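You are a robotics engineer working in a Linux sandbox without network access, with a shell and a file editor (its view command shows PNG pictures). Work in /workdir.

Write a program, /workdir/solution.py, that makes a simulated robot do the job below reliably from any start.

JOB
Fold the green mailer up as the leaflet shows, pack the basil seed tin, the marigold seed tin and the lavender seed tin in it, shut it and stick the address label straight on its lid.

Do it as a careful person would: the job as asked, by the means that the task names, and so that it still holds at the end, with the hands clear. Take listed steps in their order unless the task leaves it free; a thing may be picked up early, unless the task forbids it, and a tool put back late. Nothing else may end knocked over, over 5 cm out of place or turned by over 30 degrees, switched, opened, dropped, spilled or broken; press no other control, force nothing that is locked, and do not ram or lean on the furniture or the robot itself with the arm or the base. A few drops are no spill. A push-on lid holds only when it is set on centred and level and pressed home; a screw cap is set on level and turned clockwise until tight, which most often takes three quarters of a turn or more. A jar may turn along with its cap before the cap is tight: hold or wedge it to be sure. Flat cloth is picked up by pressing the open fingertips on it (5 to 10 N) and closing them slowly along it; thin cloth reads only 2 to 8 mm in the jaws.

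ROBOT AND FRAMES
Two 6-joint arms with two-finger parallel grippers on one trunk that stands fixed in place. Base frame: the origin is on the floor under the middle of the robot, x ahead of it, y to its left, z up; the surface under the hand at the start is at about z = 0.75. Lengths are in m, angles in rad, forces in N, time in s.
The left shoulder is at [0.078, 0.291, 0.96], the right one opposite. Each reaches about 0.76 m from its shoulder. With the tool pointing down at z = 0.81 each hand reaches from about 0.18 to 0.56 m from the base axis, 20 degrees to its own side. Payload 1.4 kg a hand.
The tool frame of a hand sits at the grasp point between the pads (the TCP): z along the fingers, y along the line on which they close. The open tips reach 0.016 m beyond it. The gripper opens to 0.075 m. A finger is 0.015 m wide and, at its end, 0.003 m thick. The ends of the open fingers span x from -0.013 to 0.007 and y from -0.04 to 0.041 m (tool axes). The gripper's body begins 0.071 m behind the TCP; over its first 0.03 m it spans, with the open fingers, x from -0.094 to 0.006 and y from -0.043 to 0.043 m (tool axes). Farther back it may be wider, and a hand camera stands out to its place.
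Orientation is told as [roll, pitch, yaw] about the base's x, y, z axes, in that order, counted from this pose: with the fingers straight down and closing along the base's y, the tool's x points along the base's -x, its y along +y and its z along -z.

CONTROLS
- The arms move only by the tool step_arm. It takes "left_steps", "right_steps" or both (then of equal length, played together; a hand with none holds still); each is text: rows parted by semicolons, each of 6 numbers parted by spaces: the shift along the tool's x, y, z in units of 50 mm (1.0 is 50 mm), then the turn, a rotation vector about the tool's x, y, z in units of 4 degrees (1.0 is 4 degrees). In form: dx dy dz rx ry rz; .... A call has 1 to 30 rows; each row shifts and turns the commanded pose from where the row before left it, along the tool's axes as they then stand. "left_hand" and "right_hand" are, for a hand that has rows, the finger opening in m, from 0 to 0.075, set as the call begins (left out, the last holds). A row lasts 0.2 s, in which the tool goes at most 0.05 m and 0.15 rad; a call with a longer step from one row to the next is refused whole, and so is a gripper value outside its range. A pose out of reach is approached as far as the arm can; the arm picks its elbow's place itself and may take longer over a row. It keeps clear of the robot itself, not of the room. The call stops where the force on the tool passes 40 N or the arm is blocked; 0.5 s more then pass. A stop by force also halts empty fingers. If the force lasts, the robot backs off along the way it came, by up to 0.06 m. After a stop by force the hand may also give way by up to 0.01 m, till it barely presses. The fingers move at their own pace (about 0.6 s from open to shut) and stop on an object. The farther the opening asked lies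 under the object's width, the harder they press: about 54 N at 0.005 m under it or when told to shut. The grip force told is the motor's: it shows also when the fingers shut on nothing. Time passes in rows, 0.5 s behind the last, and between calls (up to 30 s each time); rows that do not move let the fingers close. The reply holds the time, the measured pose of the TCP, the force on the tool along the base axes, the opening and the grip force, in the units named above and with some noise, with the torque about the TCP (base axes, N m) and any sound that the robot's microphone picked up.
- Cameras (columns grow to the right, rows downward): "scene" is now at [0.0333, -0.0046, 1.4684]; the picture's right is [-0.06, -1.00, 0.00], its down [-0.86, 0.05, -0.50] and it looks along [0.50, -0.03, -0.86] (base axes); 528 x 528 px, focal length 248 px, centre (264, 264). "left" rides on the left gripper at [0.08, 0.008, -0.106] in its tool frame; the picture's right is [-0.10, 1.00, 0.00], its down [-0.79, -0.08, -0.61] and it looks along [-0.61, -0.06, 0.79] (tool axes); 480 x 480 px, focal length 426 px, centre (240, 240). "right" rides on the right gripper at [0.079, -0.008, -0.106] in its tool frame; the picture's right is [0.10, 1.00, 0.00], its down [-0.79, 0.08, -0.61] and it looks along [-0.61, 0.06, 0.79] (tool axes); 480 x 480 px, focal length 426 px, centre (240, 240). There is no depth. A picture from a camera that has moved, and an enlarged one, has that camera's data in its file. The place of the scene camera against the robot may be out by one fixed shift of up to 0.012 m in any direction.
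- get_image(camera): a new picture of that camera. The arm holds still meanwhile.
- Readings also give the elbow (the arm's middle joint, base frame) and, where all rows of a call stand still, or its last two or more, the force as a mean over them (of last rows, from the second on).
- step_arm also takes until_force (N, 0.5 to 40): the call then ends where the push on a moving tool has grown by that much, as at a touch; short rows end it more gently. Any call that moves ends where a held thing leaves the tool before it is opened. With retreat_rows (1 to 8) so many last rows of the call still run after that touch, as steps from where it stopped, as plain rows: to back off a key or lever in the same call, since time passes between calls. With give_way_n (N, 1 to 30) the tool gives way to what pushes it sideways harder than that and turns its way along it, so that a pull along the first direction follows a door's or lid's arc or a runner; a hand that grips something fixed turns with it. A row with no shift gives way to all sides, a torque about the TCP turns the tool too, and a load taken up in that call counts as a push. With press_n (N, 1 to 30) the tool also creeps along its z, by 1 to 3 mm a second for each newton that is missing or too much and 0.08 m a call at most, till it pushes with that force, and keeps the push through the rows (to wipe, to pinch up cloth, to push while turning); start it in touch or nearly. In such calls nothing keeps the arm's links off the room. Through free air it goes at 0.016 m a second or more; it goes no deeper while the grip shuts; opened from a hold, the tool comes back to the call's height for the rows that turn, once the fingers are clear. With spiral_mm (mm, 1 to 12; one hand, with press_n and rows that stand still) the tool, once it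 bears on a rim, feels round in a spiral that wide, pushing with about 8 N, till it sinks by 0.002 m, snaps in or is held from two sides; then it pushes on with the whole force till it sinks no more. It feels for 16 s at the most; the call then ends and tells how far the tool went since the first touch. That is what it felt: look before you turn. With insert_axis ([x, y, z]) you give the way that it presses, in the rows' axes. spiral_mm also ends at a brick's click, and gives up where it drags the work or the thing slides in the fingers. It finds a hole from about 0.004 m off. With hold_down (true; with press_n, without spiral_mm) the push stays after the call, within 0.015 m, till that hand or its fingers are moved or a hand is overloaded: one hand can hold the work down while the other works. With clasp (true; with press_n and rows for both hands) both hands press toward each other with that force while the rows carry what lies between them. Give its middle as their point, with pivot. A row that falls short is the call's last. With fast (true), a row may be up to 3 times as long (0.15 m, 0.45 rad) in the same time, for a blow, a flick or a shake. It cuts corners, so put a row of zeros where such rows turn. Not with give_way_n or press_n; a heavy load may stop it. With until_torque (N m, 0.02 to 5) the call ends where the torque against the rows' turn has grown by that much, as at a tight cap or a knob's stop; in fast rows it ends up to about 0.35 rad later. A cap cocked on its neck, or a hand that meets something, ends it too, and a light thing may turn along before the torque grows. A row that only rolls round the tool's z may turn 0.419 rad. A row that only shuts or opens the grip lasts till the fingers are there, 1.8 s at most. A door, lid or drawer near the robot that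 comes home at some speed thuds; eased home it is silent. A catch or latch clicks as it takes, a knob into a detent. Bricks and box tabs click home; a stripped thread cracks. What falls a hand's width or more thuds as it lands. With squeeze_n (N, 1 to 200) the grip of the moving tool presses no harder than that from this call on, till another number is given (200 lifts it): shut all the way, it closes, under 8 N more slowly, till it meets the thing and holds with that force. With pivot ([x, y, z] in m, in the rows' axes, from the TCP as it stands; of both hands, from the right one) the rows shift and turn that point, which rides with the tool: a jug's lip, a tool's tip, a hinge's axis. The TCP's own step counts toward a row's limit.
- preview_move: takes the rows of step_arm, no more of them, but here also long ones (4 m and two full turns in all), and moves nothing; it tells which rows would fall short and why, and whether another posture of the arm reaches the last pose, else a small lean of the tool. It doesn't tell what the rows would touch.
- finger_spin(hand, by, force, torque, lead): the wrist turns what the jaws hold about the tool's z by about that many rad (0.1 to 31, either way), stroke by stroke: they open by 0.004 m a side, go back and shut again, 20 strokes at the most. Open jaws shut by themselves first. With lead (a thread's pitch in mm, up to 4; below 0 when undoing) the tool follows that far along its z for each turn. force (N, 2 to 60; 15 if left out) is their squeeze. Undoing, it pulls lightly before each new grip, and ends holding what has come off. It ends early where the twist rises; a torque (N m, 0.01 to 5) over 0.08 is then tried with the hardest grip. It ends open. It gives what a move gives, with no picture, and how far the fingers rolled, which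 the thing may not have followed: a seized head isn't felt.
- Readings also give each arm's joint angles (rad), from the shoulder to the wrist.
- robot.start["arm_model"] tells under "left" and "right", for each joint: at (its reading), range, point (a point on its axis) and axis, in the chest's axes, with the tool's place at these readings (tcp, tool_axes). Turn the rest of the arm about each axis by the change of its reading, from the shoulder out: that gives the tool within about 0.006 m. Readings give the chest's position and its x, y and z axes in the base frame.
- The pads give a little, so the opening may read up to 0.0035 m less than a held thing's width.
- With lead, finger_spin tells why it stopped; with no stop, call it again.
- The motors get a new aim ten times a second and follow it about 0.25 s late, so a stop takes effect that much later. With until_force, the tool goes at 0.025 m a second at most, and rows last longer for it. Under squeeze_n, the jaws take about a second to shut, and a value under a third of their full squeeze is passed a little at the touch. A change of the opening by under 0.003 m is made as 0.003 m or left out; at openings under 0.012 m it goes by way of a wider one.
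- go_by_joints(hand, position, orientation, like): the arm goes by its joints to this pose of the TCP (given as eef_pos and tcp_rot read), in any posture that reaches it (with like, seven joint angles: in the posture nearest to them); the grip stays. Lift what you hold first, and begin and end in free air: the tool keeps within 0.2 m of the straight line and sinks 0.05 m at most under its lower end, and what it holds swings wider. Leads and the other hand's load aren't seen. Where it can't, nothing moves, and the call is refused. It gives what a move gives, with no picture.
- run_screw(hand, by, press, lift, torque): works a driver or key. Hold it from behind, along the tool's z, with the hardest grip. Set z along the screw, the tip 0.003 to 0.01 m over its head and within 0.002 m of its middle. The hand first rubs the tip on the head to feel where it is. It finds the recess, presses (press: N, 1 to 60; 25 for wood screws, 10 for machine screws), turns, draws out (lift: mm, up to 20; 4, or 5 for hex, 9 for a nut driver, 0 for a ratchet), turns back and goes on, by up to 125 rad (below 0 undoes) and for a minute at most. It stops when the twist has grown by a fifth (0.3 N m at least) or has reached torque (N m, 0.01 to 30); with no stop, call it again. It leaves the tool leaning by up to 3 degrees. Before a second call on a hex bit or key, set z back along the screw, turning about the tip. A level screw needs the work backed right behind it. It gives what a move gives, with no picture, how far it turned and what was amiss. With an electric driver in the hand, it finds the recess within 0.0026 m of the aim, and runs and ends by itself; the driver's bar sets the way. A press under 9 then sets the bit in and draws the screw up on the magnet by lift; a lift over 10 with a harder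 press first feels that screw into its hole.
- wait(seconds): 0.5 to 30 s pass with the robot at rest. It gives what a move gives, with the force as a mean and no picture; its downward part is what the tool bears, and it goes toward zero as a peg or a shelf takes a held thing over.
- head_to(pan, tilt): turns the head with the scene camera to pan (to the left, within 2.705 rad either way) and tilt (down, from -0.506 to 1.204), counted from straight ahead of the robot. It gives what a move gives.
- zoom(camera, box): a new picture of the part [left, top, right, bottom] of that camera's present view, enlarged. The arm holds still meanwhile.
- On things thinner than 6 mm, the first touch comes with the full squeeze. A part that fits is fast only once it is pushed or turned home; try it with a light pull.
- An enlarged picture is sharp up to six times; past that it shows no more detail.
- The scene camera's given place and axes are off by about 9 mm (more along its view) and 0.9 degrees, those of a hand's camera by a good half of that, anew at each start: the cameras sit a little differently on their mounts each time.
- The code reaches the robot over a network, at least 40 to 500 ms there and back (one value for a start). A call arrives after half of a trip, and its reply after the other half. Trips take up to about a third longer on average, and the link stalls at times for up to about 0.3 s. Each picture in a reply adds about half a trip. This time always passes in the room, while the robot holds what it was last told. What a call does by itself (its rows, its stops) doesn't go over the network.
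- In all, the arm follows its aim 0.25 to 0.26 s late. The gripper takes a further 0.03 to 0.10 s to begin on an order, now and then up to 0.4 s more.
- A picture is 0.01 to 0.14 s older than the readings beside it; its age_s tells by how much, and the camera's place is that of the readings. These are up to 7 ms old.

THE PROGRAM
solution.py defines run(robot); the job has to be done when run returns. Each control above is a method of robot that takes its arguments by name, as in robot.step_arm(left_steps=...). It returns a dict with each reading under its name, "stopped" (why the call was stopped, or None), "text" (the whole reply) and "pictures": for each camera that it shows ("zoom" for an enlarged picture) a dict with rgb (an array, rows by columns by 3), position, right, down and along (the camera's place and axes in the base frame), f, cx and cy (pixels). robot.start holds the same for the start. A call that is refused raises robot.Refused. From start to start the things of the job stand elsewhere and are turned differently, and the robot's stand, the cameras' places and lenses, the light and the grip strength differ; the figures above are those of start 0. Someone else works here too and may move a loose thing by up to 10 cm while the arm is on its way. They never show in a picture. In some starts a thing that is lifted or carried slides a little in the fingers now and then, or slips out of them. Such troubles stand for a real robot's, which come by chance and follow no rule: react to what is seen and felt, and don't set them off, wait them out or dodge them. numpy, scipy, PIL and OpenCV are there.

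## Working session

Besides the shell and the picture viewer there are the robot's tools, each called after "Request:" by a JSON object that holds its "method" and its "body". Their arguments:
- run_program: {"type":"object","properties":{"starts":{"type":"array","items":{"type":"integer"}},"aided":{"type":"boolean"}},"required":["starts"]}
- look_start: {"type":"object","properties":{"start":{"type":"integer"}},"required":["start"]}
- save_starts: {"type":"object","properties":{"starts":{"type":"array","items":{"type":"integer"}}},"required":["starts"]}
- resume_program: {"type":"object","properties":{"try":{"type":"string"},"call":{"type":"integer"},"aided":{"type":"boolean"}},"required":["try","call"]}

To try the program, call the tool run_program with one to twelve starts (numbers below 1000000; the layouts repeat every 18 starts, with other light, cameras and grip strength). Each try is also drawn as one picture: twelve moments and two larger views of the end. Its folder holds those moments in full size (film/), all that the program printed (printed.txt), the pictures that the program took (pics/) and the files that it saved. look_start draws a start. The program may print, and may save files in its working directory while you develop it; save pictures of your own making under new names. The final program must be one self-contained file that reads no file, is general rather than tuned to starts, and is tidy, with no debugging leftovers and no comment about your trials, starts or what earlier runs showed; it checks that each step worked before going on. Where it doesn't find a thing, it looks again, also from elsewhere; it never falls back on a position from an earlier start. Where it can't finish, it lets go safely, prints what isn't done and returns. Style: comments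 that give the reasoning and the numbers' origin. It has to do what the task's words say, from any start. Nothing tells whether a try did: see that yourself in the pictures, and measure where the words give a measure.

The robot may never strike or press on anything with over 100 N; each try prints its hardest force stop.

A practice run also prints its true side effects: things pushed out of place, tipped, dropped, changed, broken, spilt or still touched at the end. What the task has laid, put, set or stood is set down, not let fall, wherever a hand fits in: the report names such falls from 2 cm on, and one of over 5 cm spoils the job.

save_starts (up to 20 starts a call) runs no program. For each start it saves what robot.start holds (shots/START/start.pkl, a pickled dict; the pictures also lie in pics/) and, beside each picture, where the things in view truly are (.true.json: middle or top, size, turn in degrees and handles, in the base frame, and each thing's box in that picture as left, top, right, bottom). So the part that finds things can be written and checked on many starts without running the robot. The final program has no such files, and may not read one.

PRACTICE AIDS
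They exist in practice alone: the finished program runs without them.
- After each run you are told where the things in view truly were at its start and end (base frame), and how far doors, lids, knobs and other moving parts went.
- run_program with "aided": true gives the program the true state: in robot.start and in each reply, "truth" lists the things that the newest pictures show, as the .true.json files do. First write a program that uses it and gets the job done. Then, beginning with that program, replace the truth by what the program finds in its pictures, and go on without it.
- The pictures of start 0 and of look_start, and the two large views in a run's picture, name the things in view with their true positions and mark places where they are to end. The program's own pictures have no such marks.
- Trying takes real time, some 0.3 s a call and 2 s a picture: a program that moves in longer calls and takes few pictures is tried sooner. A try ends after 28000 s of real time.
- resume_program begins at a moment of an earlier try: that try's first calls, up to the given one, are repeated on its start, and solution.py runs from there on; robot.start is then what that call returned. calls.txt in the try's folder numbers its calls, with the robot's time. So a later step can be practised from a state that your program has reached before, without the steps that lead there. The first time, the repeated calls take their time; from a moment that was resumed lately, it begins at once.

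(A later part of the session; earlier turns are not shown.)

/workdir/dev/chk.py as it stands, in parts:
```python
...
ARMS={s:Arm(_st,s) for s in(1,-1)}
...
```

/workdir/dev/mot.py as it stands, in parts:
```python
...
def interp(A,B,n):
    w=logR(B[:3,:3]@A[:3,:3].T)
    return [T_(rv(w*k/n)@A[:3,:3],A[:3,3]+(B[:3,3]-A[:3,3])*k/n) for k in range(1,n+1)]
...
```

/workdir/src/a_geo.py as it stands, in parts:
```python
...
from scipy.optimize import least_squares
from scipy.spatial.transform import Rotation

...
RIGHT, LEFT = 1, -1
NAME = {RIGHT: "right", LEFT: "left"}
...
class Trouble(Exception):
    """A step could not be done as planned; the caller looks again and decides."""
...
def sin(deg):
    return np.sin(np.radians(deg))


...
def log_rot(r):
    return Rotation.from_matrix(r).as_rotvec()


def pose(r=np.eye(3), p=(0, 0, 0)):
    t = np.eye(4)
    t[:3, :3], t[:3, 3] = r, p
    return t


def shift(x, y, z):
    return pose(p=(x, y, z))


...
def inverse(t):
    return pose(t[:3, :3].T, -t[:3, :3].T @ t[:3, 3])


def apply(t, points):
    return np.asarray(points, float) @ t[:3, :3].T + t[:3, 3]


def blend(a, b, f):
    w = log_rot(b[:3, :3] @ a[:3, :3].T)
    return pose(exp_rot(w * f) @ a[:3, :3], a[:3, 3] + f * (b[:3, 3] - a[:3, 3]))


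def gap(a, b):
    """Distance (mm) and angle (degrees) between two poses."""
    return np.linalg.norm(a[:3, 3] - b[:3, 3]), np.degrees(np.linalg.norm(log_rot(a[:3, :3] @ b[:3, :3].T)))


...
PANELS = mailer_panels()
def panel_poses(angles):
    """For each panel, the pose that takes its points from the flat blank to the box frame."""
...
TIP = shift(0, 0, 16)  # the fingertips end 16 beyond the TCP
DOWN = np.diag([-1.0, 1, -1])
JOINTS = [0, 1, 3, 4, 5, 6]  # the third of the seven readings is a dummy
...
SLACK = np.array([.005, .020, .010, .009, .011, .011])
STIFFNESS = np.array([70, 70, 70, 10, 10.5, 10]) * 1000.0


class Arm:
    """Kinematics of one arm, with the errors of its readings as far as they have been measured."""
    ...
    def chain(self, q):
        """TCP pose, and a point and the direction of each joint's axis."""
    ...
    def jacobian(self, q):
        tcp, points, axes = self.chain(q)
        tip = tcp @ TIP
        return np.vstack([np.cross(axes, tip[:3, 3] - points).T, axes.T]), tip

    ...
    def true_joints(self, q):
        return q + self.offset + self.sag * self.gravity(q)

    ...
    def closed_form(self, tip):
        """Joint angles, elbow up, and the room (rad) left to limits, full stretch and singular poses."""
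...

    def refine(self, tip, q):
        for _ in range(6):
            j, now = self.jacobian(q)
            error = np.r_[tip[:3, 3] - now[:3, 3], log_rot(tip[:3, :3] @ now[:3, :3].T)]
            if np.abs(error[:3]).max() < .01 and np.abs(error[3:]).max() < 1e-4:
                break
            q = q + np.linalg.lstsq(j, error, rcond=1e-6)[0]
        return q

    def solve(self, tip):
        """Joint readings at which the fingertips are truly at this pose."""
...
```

```bash
cd /workdir; cat dev/chk.py; cat dev/e7.py
```

```text
# offline geometry checks (dev only)
import sys,pickle,json; sys.path.insert(0,'/workdir/src')
from a_geo import *
_st=pickle.load(open('/workdir/shots/3/start.pkl','rb'))
ARMS={s:Arm(_st,s) for s in(1,-1)}
def boxv(x,y,z): return np.array([(a,b,c) for a in x for b in y for c in z],float)
def cyl(a,b,r,n=10):
    a,b=np.array(a,float),np.array(b,float); d=unit(b-a); u=unit(cross(d,[.3,.5,.8])); v=cross(d,u)
    t=np.arange(n)*2*np.pi/n; c=r*(np.outer(np.cos(t),u)+np.outer(np.sin(t),v)); return np.vstack([a+c,b+c])
HN=['f-0','f-1','f-2','f+0','f+1','f+2','rail','body','motor','stalk','cam','j5','j4','link','fore','upper']
def hand_parts(w,side):
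    o=[]; sg=-side
    for s in(-1,1):
        def sec(z,x0,t): return [(x,s*(w/2+y),z) for x in(6,x0) for y in(0,t)]
        o+=[np.array(sec(0,-5.5,2)+sec(-28,-30,6.5)),np.array(sec(-28,-30,6.5)+sec(-54,-52,16.7)),np.array(sec(-54,-52,16.7)+sec(-66,-95,22)+sec(-78,-95,27))]
    b=max(45,w/2+32)
    return o+[boxv((-95,6),(-b,b),(-78,-92)),boxv((-95,6),(-45,45),(-92,-107)),cyl((-44,0,-107),(-44,0,-160),29),boxv((-20,80),(sg*8-6,sg*8+6),(-130,-142)),boxv((72,100),(sg*8-14,sg*8+14),(-118,-152))]
def arm_parts(side,q,w,arm=None):
    T,P,A=(arm or ARMS[side]).chain(q); T=T@TIP
    o=[apply(T,v) for v in hand_parts(w,side)]
    c5=P[4]+A[4]*((P[5]-P[4])@A[4])
    o+=[cyl(c5-A[4]*30,c5+A[4]*70,32),cyl(P[3]-A[3]*36,P[3]+A[3]*36,34),cyl(P[3],P[4],30),cyl(P[2],P[3],38),cyl(P[1],P[2],38)]
    return dict(zip(HN,o))
def box_parts(B,ang):
    ps=panel_poses(ang); return {str(n):apply(B@ps[n],np.vstack([v[3]+Z,v[3]-Z])) for n,v in PANELS.items()}
def gjk(A,B):
    v=A.mean(0)-B.mean(0); lo=0
    for _ in range(80):
        w=A[np.argmin(A@v)]-B[np.argmax(B@v)]; n=np.linalg.norm(v)
        if n<.05: break
        lo=max(lo,w@v/n)
        if n-lo<.3: break
        d=w-v; v=v+d*np.clip(-v@d/(d@d),0,1)
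    return lo
def dist(P1,P2,cut=50):
    best=(cut,None,None); b2={j:(b.min(0),b.max(0)) for j,b in P2.items()}
    for i,a in P1.items():
        lo,hi=a.min(0),a.max(0)
        for j,b in P2.items():
            if np.linalg.norm(np.maximum(0,np.maximum(lo-b2[j][1],b2[j][0]-hi)))>=best[0]: continue
            d=gjk(a,b)
            if d<best[0]: best=(round(float(d),1),i,j)
    return best
# layouts: mailer x,y,yaw ; tray x,y ; label x,y
LAY={}
TR={0:(450,290),2:(450,290),4:(390,130),5:(450,150),6:(510,335),8:(565,330),12:(495,195),14:(395,190),15:(395,190)}
LB={6:(524,-320),8:(574,-320)}
for s in range(18):
    d={}
    for c in('scene','left','right'):
        for t in json.load(open(f'/workdir/shots/{s}/pics/000_{c}.true.json'))['things']: d[t['name']]=t
    m=d['green mailer']; g=lambda n:tuple(np.array(d[n]['centre'][:2])*1000)
    LAY[s]=dict(box=(*g('green mailer'),m['yaw']+90),tray=g('seed tin tray') if 'seed tin tray' in d else TR[s],label=g('address label') if 'address label' in d else LB[s])
    LAY[s]['edge']=LAY[s]['label'][0]-215
def env_parts(L):
    tx,ty=L['tray']; lx,ly=L['label']; e=L['edge']
    return dict(table=boxv((e,1200),(-1200,1200),(720,750)),tray=boxv((tx-88,tx+88),(ty-88,ty+88),(750,791)),feeder=boxv((lx-23,lx+95),(ly-60,ly+60),(750,825)),label=boxv((lx-48,lx),(ly-30,ly+30),(822,826)),
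        leaflet=np.vstack([boxv((e+415,e+418),(ly+130,ly+570),(750,751)),boxv((e+500,e+503),(ly+130,ly+570),(1040,1041))]),pole=cyl((0,0,0),(0,0,1400),42))
def draw(groups,ctr,views=('top','front','right'),S=1.0,N=500,B=None):
    ims=[]; R=np.eye(3) if B is None else B[:3,:3]@turn(Z,90)[:3,:3]
    for v in views:
        M=np.array({'top':([0,-1,0],[-1,0,0],[0,0,1]),'front':([0,-1,0],[0,0,-1],[-1,0,0]),'right':([1,0,0],[0,0,-1],[0,-1,0])}[v],float)@R.T
        im=np.full((N,N,3),255,np.uint8); parts=[(p,c) for g,c in groups for p in g.values()]
        for p,col in sorted(parts,key=lambda a:(a[0]@M[2]).mean()):
            uv=((p-ctr)@M[:2].T*S+N/2).astype(np.int32); hl=cv2.convexHull(uv); ov=im.copy(); cv2.fillPoly(ov,[hl],col); im=cv2.addWeighted(ov,.5,im,.5,0); cv2.polylines(im,[hl],True,(0,0,0))
        ims.append(im)
    return np.hstack(ims)
if __name__=='__main__':
    a=ARMS[1]; rng=np.random.default_rng(0); e=0
    for i in range(200):
        q=rng.uniform([-1,0,.6,-1,.5,-2],[1,1.2,2.5,1.4,2.6,2]); q2,room=a.closed_form(a.chain(q)[0]@TIP)
        if room>0: e=max(e,np.abs(q-q2).max())
    print(e,a.wrist,a.upper,a.fore,a.knuckle,a.foot,a.shoulder)
    import time; t=time.time(); [a.closed_form(a.tool) for i in range(1000)]; print(time.time()-t); T=a.tip(q*0+[0,.5,1.5,1,1.5,0]); t=time.time(); [a.solve(T) for i in range(100)]; print(time.time()-t)
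    for s in LAY: print(s,{k:np.round(v).tolist() for k,v in LAY[s].items()})
def run(robot):
    b=Bot(robot); b.box_from_truth(); T=b.T
    b.look()
    RL=Rz(-80)@Ry(-30)
    O=T_(np.eye(3),[0,-.021,0])
    G=lambda y,z,t=35,l=28:T(62,y,z,Rx(l)@Rz(90)@Rx(-t))@O
    b.swing(left=T(0,10,100,RL),right=T(200,-100,150,Rz(60)@Ry(-20)),grip={'left':.07,'right':.04}); b.resync('left'); b.resync('right')
    b.go(left=T(0,10,20,RL),hold=2); b.go(left=T(0,10,5,RL),hold=2)
    b.force('left',[0,0,-5]); b.rep('hold','left')
    b.go(left=T(0,-100,5,RL),ds=.01,hold=2); b.rep('drag','left')
    b.force('left',[0,0,0]); b.go(left=T(0,-90,40,RL),hold=2); b.look(); b.ang(); b.box_from_truth()
    RL=Rz(-90)@Ry(-38)
    b.go(left=T(-35,20,20,RL),hold=2,grip={'left':.04}); b.go(left=T(-35,20,5,RL),hold=2)
    b.force('left',[0,0,-16]); b.rep('hold','left')
    def rep(t):
        p=(inv(b.B)@b.pose('right')@inv(O))[:3,3]*1000
        print(t,np.round(p,1),np.round(inv(b.B)[:3,:3]@b.r['right_ft_force'],1),{t['name'][13:]:t['now'] for t in b.r.get('truth',[]) if 'now' in t and abs(t['now'])>.2},[(t['centre'],t['yaw'],t['tilt']) for t in b.r.get('truth',[]) if t['name']=='green mailer'])
    b.swing(right=G(-118,60)); b.save('s1')
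    b.go(right=[G(-118,10),G(-112,-14),G(-100,-14)],ds=.01,hold=2); b.look(); rep('under')
    def arc(a):
        r=np.interp(a,[0,30,60,200],[42,40,38,38])
        return G(-53.5-r*cosd(a),1+r*sind(a))
    cur=0
    for top in (20,45,70,90,110,130,145):
        b.go(right=[arc(a) for a in np.arange(cur,top+1,5)],ds=.008,hold=2); rep('top %d'%top)
        if top in(45,110,145): b.look()
        cur=max(0,top-80)
        b.go(right=[arc(a) for a in np.arange(top,cur-1,-5)],ds=.008,hold=2); rep('back %d'%cur)
    b.look()
    r=b.rb.wait(seconds=10); b.note(r); rep('wait10')
    b.save('s2')
```

View /workdir/start0/pics/000_scene.png

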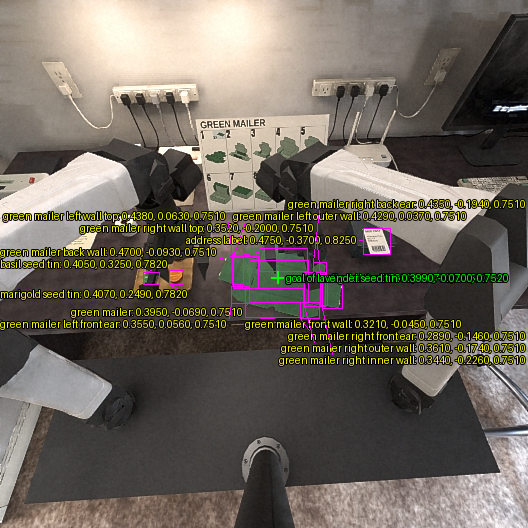

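```bash
cd /workdir; ls view runs/002_start3/pics runs/003_start3/pics runs/021_start3 runs/021_start3/pics runs/021_start3/film | head -120; cat dev/flat.py; cat dev/errfit.py; cat dev/mont.py
```

```text
runs/002_start3/pics:
000_left.json
000_left.png
000_right.json
000_right.png
000_scene.json
000_scene.png
001_zoom.json
001_zoom.png
002_zoom.json
002_zoom.png
003_zoom.json
003_zoom.png
004_zoom.json
004_zoom.png
005_zoom.json
005_zoom.png
006_zoom.json
006_zoom.png
007_zoom.json
007_zoom.png
008_zoom.json
008_zoom.png

runs/003_start3/pics:
000_left.json
000_left.png
000_right.json
000_right.png
000_scene.json
000_scene.png
014_left.json
014_left.png

runs/021_start3:
calls.txt
film
film.png
printed.txt
solution.py

runs/021_start3/film:
00_0s.png
01_13s.png
02_19s.png
03_32s.png
04_47s.png
05_65s.png
06_75s.png
07_101s.png
08_131s.png
09_150s.png
10_171s.png
11_195s.png

view:
a.png
all0.png
all1.png
b.png
rect.png
import sys; sys.path.insert(0,'dev')
from kin import *
import cv2
from scipy.optimize import least_squares
from scipy.ndimage import map_coordinates
HALF=np.array([(10.6,-103),(83.3,-103),(83.3,-101.7),(107.8,-100),(132.3,-85.7),(132.3,-59),(128.5,-55.2),None or (135.4,-54),(135.4,-51.8),(188.5,-48.3),(188.5,48.3),(135.4,51.8),(135.4,54),(128.5,55.4),(132.3,59.5),(132.3,86.7),(107.8,100.3),(83.3,102.2),(77.5,104.5),(88.5,109.5),(99.5,119.5),(109.5,134),(119.1,149.8),(119.1,189.4),(77.5,204.7),(77.5,208),(73.3,208),(73.3,233),(71,242),(64,250),(53,253.3),(0,253.3)])/1000
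def outline(H=HALF,step=.004):
    P=np.vstack([H,H[-2::-1]*[-1,1]]); pts=[];nr=[];sid=[]
    for i,(a,b) in enumerate(zip(P[:-1],P[1:])):
        L=np.linalg.norm(b-a)
        if L<.012: continue
        n=int(L/step); t=(b-a)/L
        for k in range(n): pts.append(a+(b-a)*(k+.5)/n*.9+.05*(b-a)); nr.append([t[1],-t[0]]); sid.append(i)
    return np.c_[pts,np.full(len(pts),.002)],np.c_[nr,np.zeros(len(pts))],np.array(sid)
def camT(c): return T_(Rot.from_matrix(np.c_[c['right'],c['down'],c['along']]).as_matrix(),c['position'])
def pj(c,T,P):
    d=(P-T[:3,3])@T[:3,:3]; return np.stack([c['cx']+c['f']*d[:,0]/d[:,2],c['cy']+c['f']*d[:,1]/d[:,2]],-1)-.5
def green(rgb):
    a=cv2.GaussianBlur(rgb.astype(np.float32),(0,0),.7); return a[...,1]-.5*(a[...,0]+a[...,2]),(a[...,1]-np.maximum(a[...,0],a[...,2]))/(a[...,1]+15)
def fitcam(c,B,H=HALF,T=None):
    P,N,sid=outline(H); P=P@B[:3,:3].T+B[:3,3]; N=N@B[:3,:3].T
    g,gn=green(c['rgb']); T=camT(c) if T is None else T; h,w=g.shape
    m=(gn>.1).astype(np.uint8); m=cv2.morphologyEx(m,cv2.MORPH_OPEN,np.ones((3,3)))
    mf=cv2.GaussianBlur(m.astype(np.float32),(0,0),1)
    for rad in (45,45,30,20,12,8,5,3,3):
        uv=pj(c,T,P); n=pj(c,T,P+N*.001)-uv; t=pj(c,T,P+np.cross([0,0,1],N)*.001)-uv
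        n2=np.c_[t[:,1],-t[:,0]]; n2*=np.sign((n2*n).sum(1))[:,None]; n=n2/np.linalg.norm(n2,axis=1)[:,None]
        s=np.arange(-rad,rad+.01,.5); Q=uv[:,None]+s[None,:,None]*n[:,None]
        im=mf if rad>5 else g/30
        pr=map_coordinates(im,[Q[...,1],Q[...,0]],order=1,mode='nearest'); d=pr[:,:-2]-pr[:,2:]
        dd=d*np.exp(-.5*(s[1:-1]/rad/.8)**2); k=np.clip(dd.argmax(1),1,d.shape[1]-2); i=np.arange(len(k))
        a,b_,cc=d[i,k-1],d[i,k],d[i,k+1]; off=s[1:-1][k]+.5*np.clip(.5*(a-cc)/np.minimum(a-2*b_+cc,-1e-6),-1,1)
        E=uv+off[:,None]*n; ok=(b_>.15)&(E>4).all(1)&(E<w-5).all(1)
        if ok.sum()<20: return None
        ctr=P[ok].mean(0)
        def mk(x): return T_(rv(x[3:]),x[:3]+ctr-rv(x[3:])@ctr)@T
        def res(x): return ((pj(c,mk(x),P[ok])-E[ok])*n[ok]).sum(1)
        pw=(300,100) if rad>10 else (1,1)
        r=least_squares(lambda x:np.r_[res(x),x[:3]*pw[0],x[3:]*pw[1]],np.zeros(6),loss='cauchy',f_scale=max(.4,rad/5),x_scale=.01); e=res(r.x); T=mk(r.x)
    J=r.jac[:-6]; inl=np.abs(e)<1
    return dict(T=T,n=inl.sum(),N=ok.sum(),rms=np.sqrt(np.mean(e[inl]**2)),P=P[ok][inl],E=E[ok][inl],nrm=n[ok][inl],sid=sid[ok][inl],e=e[inl],scale=np.linalg.norm(pj(c,T,P+N*.001)-pj(c,T,P),axis=1)[ok][inl])
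if __name__=='__main__':
  for run,B in(('006_start3',T_(rv([0,0,np.radians(-92.9)]),[.461,-.066,.75])),('006_start16',T_(rv([0,0,np.radians(-85)]),[.442,-.103,.75]))):
    D=pickle.load(open(f'runs/{run}/data.pkl','rb')); out=[]; S={}
    np.set_printoptions(precision=1,suppress=True,linewidth=200)
    for i,d in enumerate(D):
        if d['kind']=='scene' and i>0: continue
        if run.endswith('16') and i>40: break
        f=fitcam(d['pic'],B)
        if f is None: print(i,'none'); continue
        C=camT(d['pic']); h=d['kind']; M=meas(d['r'],h) if h!='scene' else C; Tt=f['T']@inv(C)@M
        print(i,h,f['n'],f['N'],round(f['rms'],2),(Tt[:3,3]-M[:3,3])*1000,np.degrees(logR(Tt[:3,:3]@M[:3,:3].T)))
        if h!='scene':
            out.append(dict(h=h,fit=f,C=C,M=M,q=qof(d['r'],h),c={k:v for k,v in d['pic'].items() if k!='rgb'},r=d['r']))
            for s_,e,sc in zip(f['sid'],f['e'],f['scale']): S.setdefault(s_,[]).append(-e/sc)
    print({int(k):round(float(np.median(v)),2) for k,v in sorted(S.items())})
    pickle.dump(out,open(f'runs/{run}/fits.pkl','wb'))
import sys; sys.path.insert(0,'dev')
from flat import *
MODEL=pickle.load(open('/workdir/shots/3/start.pkl','rb'))['arm_model']
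np.set_printoptions(precision=1,suppress=True,linewidth=220)
def grav(k,q):
    T,P,A=k.chain(q); g=np.array([0,0,-9.81])
    # rough link masses
    pts=[(1,(P[1]+P[2])/2,1.4),(2,(P[2]+P[3])/2,1.0),(3,(P[3]+P[4])/2,.45),(4,P[5],.4),(5,P[5]+T[:3,2]*.04,.7)]
    return np.array([sum(m*np.cross(c-P[j],g)@A[j] for l,c,m in pts if l>=j) for j in range(6)])
def X(x): return T_(rv(x[3:]),x[:3])
if __name__=='__main__':
 for run in('006_start3','006_start16'):
  F=pickle.load(open(f'runs/{run}/fits.pkl','rb'))
  for h in('right','left'):
    k=Kin(MODEL[h],np.array([0,0,.96]))
    A=[f for f in F if f['h']==h]
    for i,f in enumerate(A):
        f['dir']=np.sign(f['q']-A[i-1]['q']) if i else np.zeros(6); f['g']=grav(k,f['q'])
    A=[f for f in A[1:] if f['fit']['n']>75]
    if len(A)<10: continue
    print(run,h,len(A),'model-vs-read',np.abs([(k.fk(f['q'])[:3,3]-f['M'][:3,3])*1000 for f in A]).max(0), (inv(A[0]['M'])@A[0]['C'])[:3,3]*1000,(inv(A[5]['M'])@A[5]['C'])[:3,3]*1000)
    for mode in('off','off+g','off+g+sg','off+g+dir','off+g+sg+dir'):
        def pred(x,f):
            dq=x[:6].copy()
            if '+g' in mode: dq+=x[12:18]*f['g']
            if 'sg' in mode: dq+=x[18:24]*np.tanh(f['g']/.05)
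            if 'dir' in mode: dq+=x[24:30]*f['dir']
            T=X(np.r_[x[30:32],0,0,0,0])@k.fk(f['q']+dq)@inv(k.fk(f['q']))@f['M']
            return T,T@inv(f['M'])@f['C']@X(x[6:12])
        def res(x,raw=False):
            o=[]
            for f in A:
                T,C=pred(x,f); Tt=f['fit']['T']@inv(C)@T
                o.append(np.r_[(Tt[:3,3]-T[:3,3])*1000,np.degrees(logR(Tt[:3,:3]@T[:3,:3].T))*4])
            o=np.array(o)
            return o if raw else np.r_[o.ravel(),x[:6]/.04,x[6:9]/.004,x[9:12]/.008,x[12:30]/.02,x[30:]/.0005]
        r=least_squares(res,np.zeros(32),x_scale=.01); x=r.x*1000; o=res(r.x,True)
        print(' ',mode,'rms',np.round(o.std(0),2).tolist(),'off',x[:6],'cam',x[6:12],'g',x[12:18],'sg',x[18:24],'dir',x[24:30])
import sys,glob
from PIL import Image,ImageDraw
def mont(files,out,cols=3,size=None):
    ims=[Image.open(f).convert('RGB') for f in files]
    w=size or max(i.width for i in ims)
    W=Image.new('RGB',(w*min(cols,len(ims)),w*((len(ims)+cols-1)//cols)))
    for k,(i,f) in enumerate(zip(ims,files)):
        if size: i=i.resize((w,w),Image.LANCZOS)
        ImageDraw.Draw(i).text((3,3),f.split('/')[-1],fill=(255,255,0))
        W.paste(i,((k%cols)*w,(k//cols)*w))
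    W.save(out)
if __name__=='__main__':
    a=sys.argv[1:]; cols=3;size=None
    if a[0].isdigit(): cols=int(a.pop(0))
    if a[0].isdigit(): size=int(a.pop(0))
    mont(a,'/workdir/view/a.png',cols,size)ls: cannot access 'runs/021_start3/pics': No such file or directory
```

```bash
cd /workdir; python3 dev/mont.py 3 500 runs/002_start3/pics/00[1-8]_zoom.png
```

```text
(no output)
```

View /workdir/view/a.png

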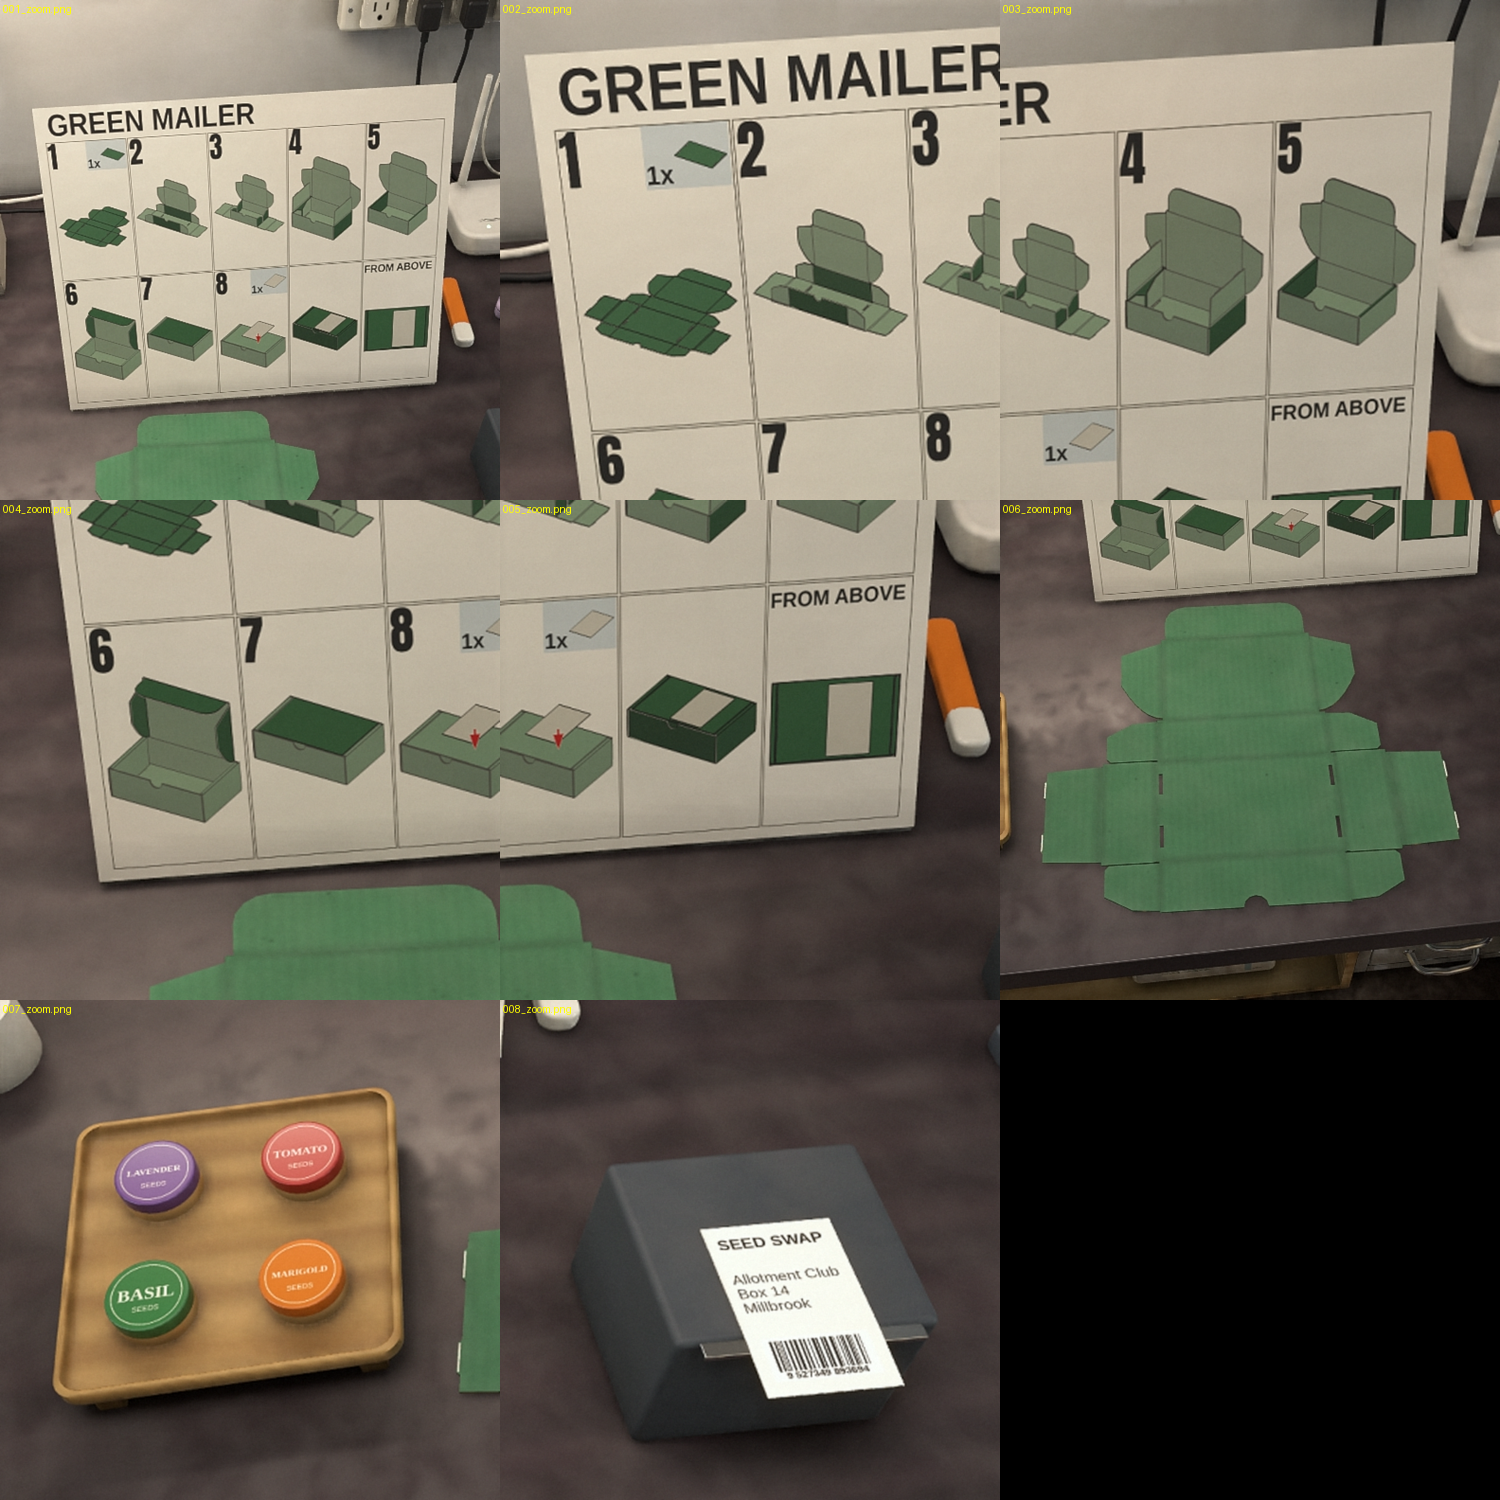

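View /workdir/runs/021_start3/film.png

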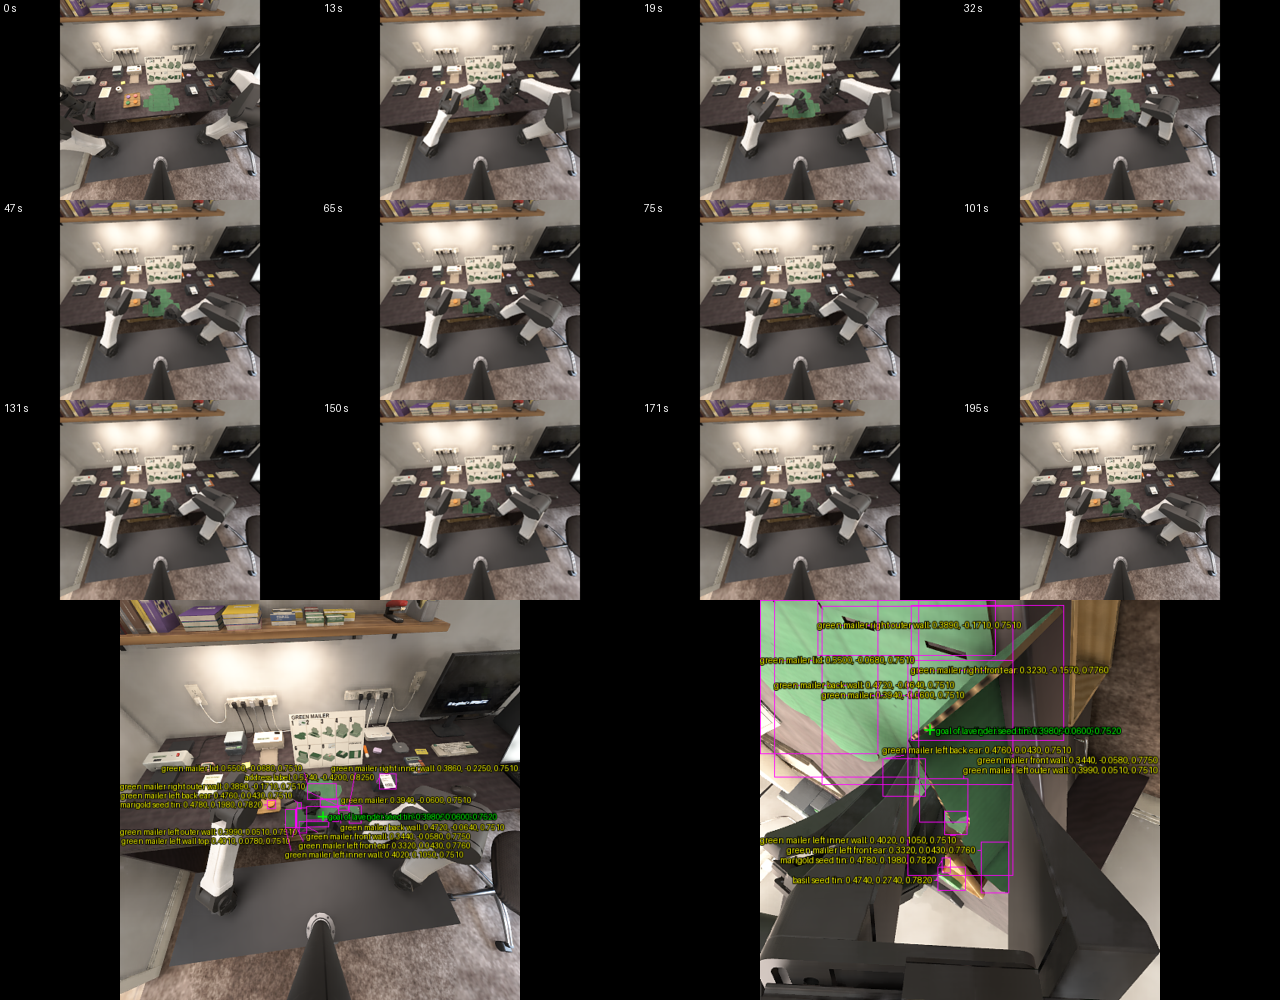

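```bash
cd /workdir; cat > src/b_motion.py <<'EOF'


# ---------------------------------------------------------------- keeping clear

def block(centre, size):
    """An obstacle: centre is a pose or a point."""
    centre = np.asarray(centre, float)
    return inverse(centre if centre.ndim == 2 else shift(*centre)), np.array(size) / 2


def mailer_blocks(frame, angles):
    poses = panel_poses(angles)
    return [block(frame @ poses[name] @ shift(*(p.min(0) + p.max(0)) / 2), np.ptp(p, axis=0) + 2 * Z)
            for name, (_, _, _, p) in PANELS.items()]


# Balls (x, y, z, radius) that fill a finger and the hand, from the fingertips; after the given sizes and
# the hand cameras' pictures. A finger is a wedge: straight on the camera's side, sloping on the other.
FINGER = np.array([(0, 1, -4, 5), (-3, 2, -15, 8), (-11, 3, -28, 13), (-6, 6, -45, 12), (-32, 6, -48, 12),
                   (-8, 11, -66, 15), (-42, 11, -67, 15), (-78, 12, -74, 16)], float)
PALM = np.array([(x, y, -92, 22) for x in (-14, -45, -76) for y in (-26, 0, 26)] +
                [(-44, 0, -128, 31), (-44, 0, -155, 31), (20, 0, -136, 14), (50, 0, -136, 14), (86, 0, -135, 27)], float)


def arm_balls(arm, q, width):
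    tcp, p, axes = arm.chain(arm.true_joints(q))
    finger = FINGER + (0, width / 2, 0, 0)
    hand = np.vstack([finger, finger * (1, -1, 1, 1), PALM])
    hand[:, :3] = apply(tcp @ TIP, hand[:, :3])
    wrist = p[4] + axes[4] * ((p[5] - p[4]) @ axes[4])
    links = [np.linspace(wrist - 20 * axes[4], wrist + 55 * axes[4], 3), np.linspace(p[3] - 20 * axes[3], p[3] + 20 * axes[3], 2),
             np.linspace(p[2], p[3], 7), np.linspace(p[1], p[2], 5)[1:]]
    return np.vstack([hand, np.pad(np.vstack(links), ((0, 0), (0, 1)), constant_values=38)])


class Obstacles:
    def __init__(self, blocks, balls=np.array([[0, 0, 0, 0.0]])):
        self.frames, self.halves = np.array([b[0] for b in blocks]), np.array([b[1] for b in blocks])
        self.balls = balls

    def clearance(self, balls):
        local = balls[:, :3] @ self.frames[:, :3, :3].transpose(0, 2, 1) + self.frames[:, None, :3, 3]
        beyond = np.abs(local) - self.halves[:, None]
        to_blocks = np.linalg.norm(np.maximum(beyond, 0), axis=2) + np.minimum(beyond.max(2), 0) - balls[:, 3]
        to_balls = cdist(self.balls[:, :3], balls[:, :3]) - self.balls[:, 3:] - balls[:, 3]
        return min(to_blocks.min(), to_balls.min())


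def find_route(arm, start, goal, width, obstacles):
    """Joint-space corners from start to goal that keep clear; grows a tree from either end."""
    def clearance(q):
        return obstacles.clearance(arm_balls(arm, q, width))

    ends = [(q, clearance(q)) for q in (start, goal)]

    def free(a, b):
        for q in np.linspace(a, b, 2 + int(np.abs(b - a) @ LEVER / 14))[1:]:
            # 22 mm on the way, less only next to an end that is itself closer to something
            need = min([22] + [c - 2 + .05 * np.abs(q - end) @ LEVER for end, c in ends])
            if clearance(q) < need or not arm.regular(q):
                return False
        return True

    if free(start, goal):
        return [goal]
    random, trees = np.random.default_rng(0), ([[start]], [[goal]])
    for attempt in range(400):
        via = start + (goal - start) * random.choice([0, .5, 1]) + random.normal(size=6) * min(.15 + attempt / 150, .6)
        via = np.clip(via, arm.range[:, 0] + .1, arm.range[:, 1] - .1)
        if not arm.regular(via) or clearance(via) < 22:
            continue
        ways = [min(tree, key=lambda way: np.abs(way[-1] - via) @ LEVER) for tree in trees]
        joined = [free(way[-1], via) for way in ways]
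        if all(joined):
            corners, route = ways[0] + [via] + ways[1][::-1], [start]
            while len(corners) > 1:
                far = next(i for i in range(len(corners) - 1, 0, -1) if i == 1 or free(corners[0], corners[i]))
                corners = corners[far:]
                route.append(corners[0])
            return route[1:]
        for tree, way, ok in zip(trees, ways, joined):
            if ok:
                tree.append(way + [via])
    raise Trouble(f"no clear way for the {arm.name} hand")


# ---------------------------------------------------------------- moving

def between(a, b, step, twist):
    """Poses after a up to b, at most step mm and twist degrees apart."""
    distance, angle = gap(a, b)
    n = max(1, int(np.ceil(max(distance / step, angle / twist))))
    return [blend(a, b, k / n) for k in range(1, n + 1)]


class Hand:
    """One arm's readings and orders. Its soft, sticky joints are aimed beyond where they are to go:
    by the slack, by what the wanted push bends them, and by a trim learnt from the readings."""

    def __init__(self, start, side):
        self.arm, self.side, self.name = Arm(start, side), side, NAME[side]
        self.read(start)
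        self.start_anew()

    def read(self, reply):
        turned = Rotation.from_euler("xyz", reply[self.name + "_tcp_rot"]).as_matrix() @ DOWN
        self.tcp = pose(turned, np.array(reply[self.name + "_eef_pos"]) * 1000)
        # The pose is given with more digits than the joints.
        self.q = self.arm.refine(self.tcp @ TIP, np.array(reply[self.name + "_joint angles"])[JOINTS])
        self.width = reply[self.name + "_gripper_width"] * 1000
        self.force = np.array(reply[self.name + "_ft_force"])

    def start_anew(self):
        """After a stop, the robot counts rows from where the hand is."""
        self.aim, self.goal, self.target = self.tcp, self.q, self.q
        self.lead, self.trim, self.push = np.zeros(6), np.zeros(6), np.zeros(3)

    @property
    def tip(self):
        return self.arm.tip(self.q)

    @property
    def wanted(self):
        return self.arm.tip(self.goal)

    @property
    def lag(self):
        return self.wanted[:3, 3] - self.tip[:3, 3]

    def aims(self, goals, push, trim):
        """TCP aims for a run of joint goals; push and trim fade to their new values over five rows."""
        aims = []
        for k, goal in enumerate(goals, 1):
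            f = min(1, k / min(5, len(goals)))
            force = self.push + f * (push - self.push)
            target = goal + self.trim + f * (trim - self.trim) + force @ self.arm.jacobian(goal)[0][:3] / STIFFNESS
            self.lead = np.clip(self.lead + 8 * (target - self.target), -SLACK, SLACK)
            self.target = target
            aims.append(self.arm.chain(target + self.lead)[0])
        self.goal, self.push, self.trim = goals[-1], push, trim
        return aims

    def row(self, aim):
        step, self.aim = inverse(self.aim) @ aim, aim
        return " ".join(f"{v:.5f}" for v in np.r_[step[:3, 3] / 50, np.degrees(log_rot(step[:3, :3])) / 4])

    def corrected_trim(self, limit, free=None):
        """The trim that takes up what the hand lacks (but not along free), pushing with limit N at most."""
        j, _ = self.arm.jacobian(self.q)
        error = j @ (self.goal - self.q)
        if free is not None:
            error[:3] -= free * (error[:3] @ free)
        trim = self.trim + .8 * np.linalg.solve(j, error)
        force = np.linalg.solve(j.T, STIFFNESS * trim)[:3]
        return trim * min(1, limit / (np.linalg.norm(force) + 1e-9))


class Body:
    """Moves of one or both hands. Poses are those of the fingertips, in the base frame."""

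    def __init__(self, robot):
        self.robot = robot
        self.hands = {side: Hand(robot.start, side) for side in (RIGHT, LEFT)}

    def call(self, control, **arguments):
        reply = getattr(self.robot, control)(**arguments)
        for hand in self.hands.values():
            hand.read(reply)
        return reply

    def play(self, goals, widths={}, pushes={}, trims={}, **options):
        """Plays lists of joint goals, a row each. Pushes stay until changed, trims end unless given."""
        count = max(map(len, goals.values()))
        aims = {}
        for side, run in goals.items():
            hand = self.hands[side]
            aims[side] = [hand.aim] + hand.aims(run + run[-1:] * (count - len(run)),
                                                np.array(pushes.get(side, hand.push), float), trims.get(side, np.zeros(6)))
        rows = {side: [] for side in goals}
        for k in range(count):
            # A row may be 50 mm and 8.6 degrees long.
            parts = max(len(between(*run[k:k + 2], 48, 8.3)) for run in aims.values())
            for side, run in aims.items():
                rows[side] += [self.hands[side].row(blend(*run[k:k + 2], (i + 1) / parts)) for i in range(parts)]
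        options.update({NAME[side] + "_hand": width / 1000 for side, width in widths.items()})
        for first in range(0, max(map(len, rows.values())), 30):
            reply = self.call("step_arm", **options, **{NAME[s] + "_steps": ";".join(r[first:first + 30]) for s, r in rows.items()})
            if reply["stopped"]:
                for side in goals:
                    self.hands[side].start_anew()
                raise Trouble(f"a move was stopped: {reply['stopped']}")
        return reply

    def joint_goals(self, paths, step):
        """Straight legs through each hand's poses; both hands take each leg in the same time."""
        paths = {side: [self.hands[side].wanted] + (p if isinstance(p, list) else [p]) for side, p in paths.items()}
        goals = {side: [] for side in paths}
        for k in range(max(map(len, paths.values())) - 1):
            legs = {side: (p + p[-1:] * (k + 1))[k:k + 2] for side, p in paths.items()}
            n = max(len(between(*leg, step, min(step * .4, 7))) for leg in legs.values())
            for side, leg in legs.items():
                goals[side] += [self.hands[side].arm.solve(blend(*leg, (i + 1) / n)) for i in range(n)]
        return goals

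    def move(self, paths, step=12, widths={}, pushes={}, keep=False):
        """step is the way per row of 0.2 s; keep retains the trims."""
        goals = {side: run + run[-1:] for side, run in self.joint_goals(paths, step).items()}
        return self.play(goals, widths, pushes, {side: self.hands[side].trim * keep for side in paths})

    def follow(self, paths, limit, step=8, rows=2, free=None):
        """Moves against a resistance: a few rows at a time, each time making up for the lag."""
        goals = self.joint_goals(paths, step)
        for first in range(0, max(map(len, goals.values())), rows):
            self.play({side: run[first:first + rows] for side, run in goals.items()},
                      trims={side: self.hands[side].corrected_trim(limit, free) for side in paths})

    def settle(self, side, limit=4, within=1.2, rounds=3, free=None):
        hand = self.hands[side]
        for _ in range(rounds):
            lag = hand.lag if free is None else hand.lag - free * (hand.lag @ free)
            if np.linalg.norm(lag) < within:
                break
            self.play({side: [hand.goal] * 2}, trims={side: hand.corrected_trim(limit, free)})

    def press(self, side, force, rows=5):
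        hand = self.hands[side]
        return self.play({side: [hand.goal] * rows}, pushes={side: force}, trims={side: hand.trim})

    def grip(self, side, width, squeeze=200):
        hand = self.hands[side]
        return self.play({side: [hand.goal] * (6 if squeeze < 200 else 3)}, {side: width}, trims={side: hand.trim}, squeeze_n=squeeze)

    def obstacles(self, side, blocks):
        other = self.hands[-side]
        return Obstacles(blocks, arm_balls(other.arm, other.q, other.width))

    def travel(self, side, goal, blocks, width=None):
        """Through free air to a pose or to joint angles, round the blocks and the other arm."""
        hand = self.hands[side]
        goal = hand.arm.solve(goal) if np.ndim(goal) == 2 else np.array(goal, float)
        route = find_route(hand.arm, hand.goal, goal, max(hand.width, width or 0), self.obstacles(side, blocks))
        goals = []
        for a, b in zip([hand.goal] + route, route):
            fine = np.linspace(a, b, 40)
            tcps = [hand.arm.chain(q)[0] for q in fine]
            # Rows of 35 mm or 7 degrees, and no joint faster than 0.12 rad a row.
            rows = np.cumsum([0] + [max(*(gap(s, t) / np.array([35, 7])), np.abs(fine[1] - a).max() / .12, 1e-6)
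                                    for s, t in zip(tcps, tcps[1:])])
            goals += [a + (b - a) * f for f in np.interp(np.linspace(0, rows[-1], int(rows[-1]) + 2), rows, np.linspace(0, 1, 40))]
        self.play({side: goals + [goal]}, {} if width is None else {side: width}, {side: np.zeros(3)})
        if np.abs(hand.q - goal).max() > .08:
            # The robot has cut a row short and counts on from elsewhere; an absolute order sets that right.
            tcp = hand.arm.chain(goal)[0]
            self.call("go_by_joints", hand=hand.name, position=list(tcp[:3, 3] / 1000), like=list(np.insert(goal, 2, 0)),
                      orientation=list(Rotation.from_matrix(tcp[:3, :3] @ DOWN).as_euler("xyz")))
            hand.aim, hand.lead = tcp, np.zeros(6)
            if np.abs(hand.q - goal).max() > .08:
                raise Trouble(f"the {hand.name} hand did not get where it was sent")
EOF
python3 - <<'EOF'
import re
s=open('/workdir/src/a_geo.py').read()
s=s.replace("from scipy.spatial.transform import Rotation","from scipy.spatial.distance import cdist\nfrom scipy.spatial.transform import Rotation")
s=s.replace("STIFFNESS = np.array([70, 70, 70, 10, 10.5, 10]) * 1000.0\n","STIFFNESS = np.array([70, 70, 70, 10, 10.5, 10]) * 1000.0\nLEVER = np.array([450, 450, 400, 250, 200, 100])  # about how far a rad of each joint moves the hand\n")
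s=s.replace("""    def refine(self, tip, q):""","""    def regular(self, q):
        \"\"\"Whether rows can lead through q: elbow and wrist bent, the wrist in front of the shoulder.\"\"\"
        out = self.shoulder[0] + self.upper * np.sin(q[1]) + self.fore * np.sin(q[1] + q[2] - self.crook)
        return q[2] - self.crook > .2 and .2 < q[4] < np.pi - .2 and out + self.knuckle * np.sin(q[1] + q[2] + q[3]) > 70

    def refine(self, tip, q):""")
open('/workdir/src/a_geo.py','w').write(s)
EOF
python3 - <<'EOF'
import sys; sys.path.insert(0,'/workdir/dev')
from chk import *
a=ARMS[1]; rng=np.random.default_rng(0); e=0
print(a.range,a.crook,a.shoulder,a.upper,a.fore,a.knuckle,a.wrist)
for i in range(2000):
    q=rng.uniform([-1,0,.6,-1,.5,-2],[1,1.2,2.5,1.4,2.6,2]); q2,room=a.closed_form(a.chain(q)[0]@TIP)
    if room>0 and a.regular(q): e=max(e,np.abs(q-q2).max())
print(e)
EOF
```

```text
[[-2.58309  3.01942]
 [-1.53589  2.05949]
 [ 0.03491  3.05433]
 [-1.53589  1.53589]
 [ 0.03491  3.10669]
 [-2.05949  2.05949]] 0.2402637150407851 [ 20.01423641 959.9       ] 263.99964015126994 252.18764838905173 73.98739857638782 [-4.39940409e+01  4.62847909e-02 -1.82295591e+02]
3.997572216958705
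```

```bash
cd /workdir; python3 - <<'EOF'
import sys; sys.path.insert(0,'/workdir/dev')
from chk import *
np.set_printoptions(precision=3,suppress=True)
a=ARMS[1]; rng=np.random.default_rng(0); e=0;n=0
for i in range(2000):
    q=rng.uniform([-1,0,.6,-1,.5,-2],[1,1.2,2.5,1.4,2.6,2]); q2,room=a.closed_form(a.chain(q)[0]@TIP)
    if room>0 and a.regular(q):
        e=np.abs(q-q2).max()
        if e>.02:
            n+=1
            if n<8: print(q,q2,room,gap(a.chain(q)[0],a.chain(q2)[0]))
print(n)
EOF
```

```text
[ 0.274  0.324  0.678 -0.96   2.208  1.651] [-0.274  0.323  0.679 -0.961  0.934 -1.651] 0.1885218251436968 (np.float64(31.05716974209381), np.float64(141.21940191127976))
[ 0.213  0.875  1.633  1.244  2.213 -1.989] [-0.213  0.876  1.633  1.244  0.928  1.989] 0.07052059756802964 (np.float64(119.74492131673168), np.float64(126.93565443146935))
[ 0.715  0.04   1.986 -0.578  2.313  0.166] [-0.715  0.04   1.986 -0.578  0.829 -0.166] 0.5788715470138638 (np.float64(470.56290522652813), np.float64(28.41910674657838))
[-0.401  0.507  0.654 -0.702  1.908  0.589] [ 0.4    0.507  0.654 -0.702  1.233 -0.589] 0.16411199204908217 (np.float64(439.19425337404607), np.float64(59.29472237546342))
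[0.231 0.46  2.495 1.354 1.94  0.602] [-0.231  0.461  2.495  1.354  1.202 -0.602] 0.18214756995405135 (np.float64(67.5758481918163), np.float64(85.0866934798789))
[ 0.377  0.467  0.857  0.732  1.603 -0.759] [-0.377  0.467  0.856  0.732  1.538  0.759] 0.3654685384897368 (np.float64(344.7956270074224), np.float64(111.33461954082952))
[-0.028  1.067  2.375 -0.141  1.7   -0.713] [ 0.028  1.067  2.374 -0.141  1.441  0.712] 0.6798848275745883 (np.float64(109.29572928388117), np.float64(79.5043550262591))
1997
```

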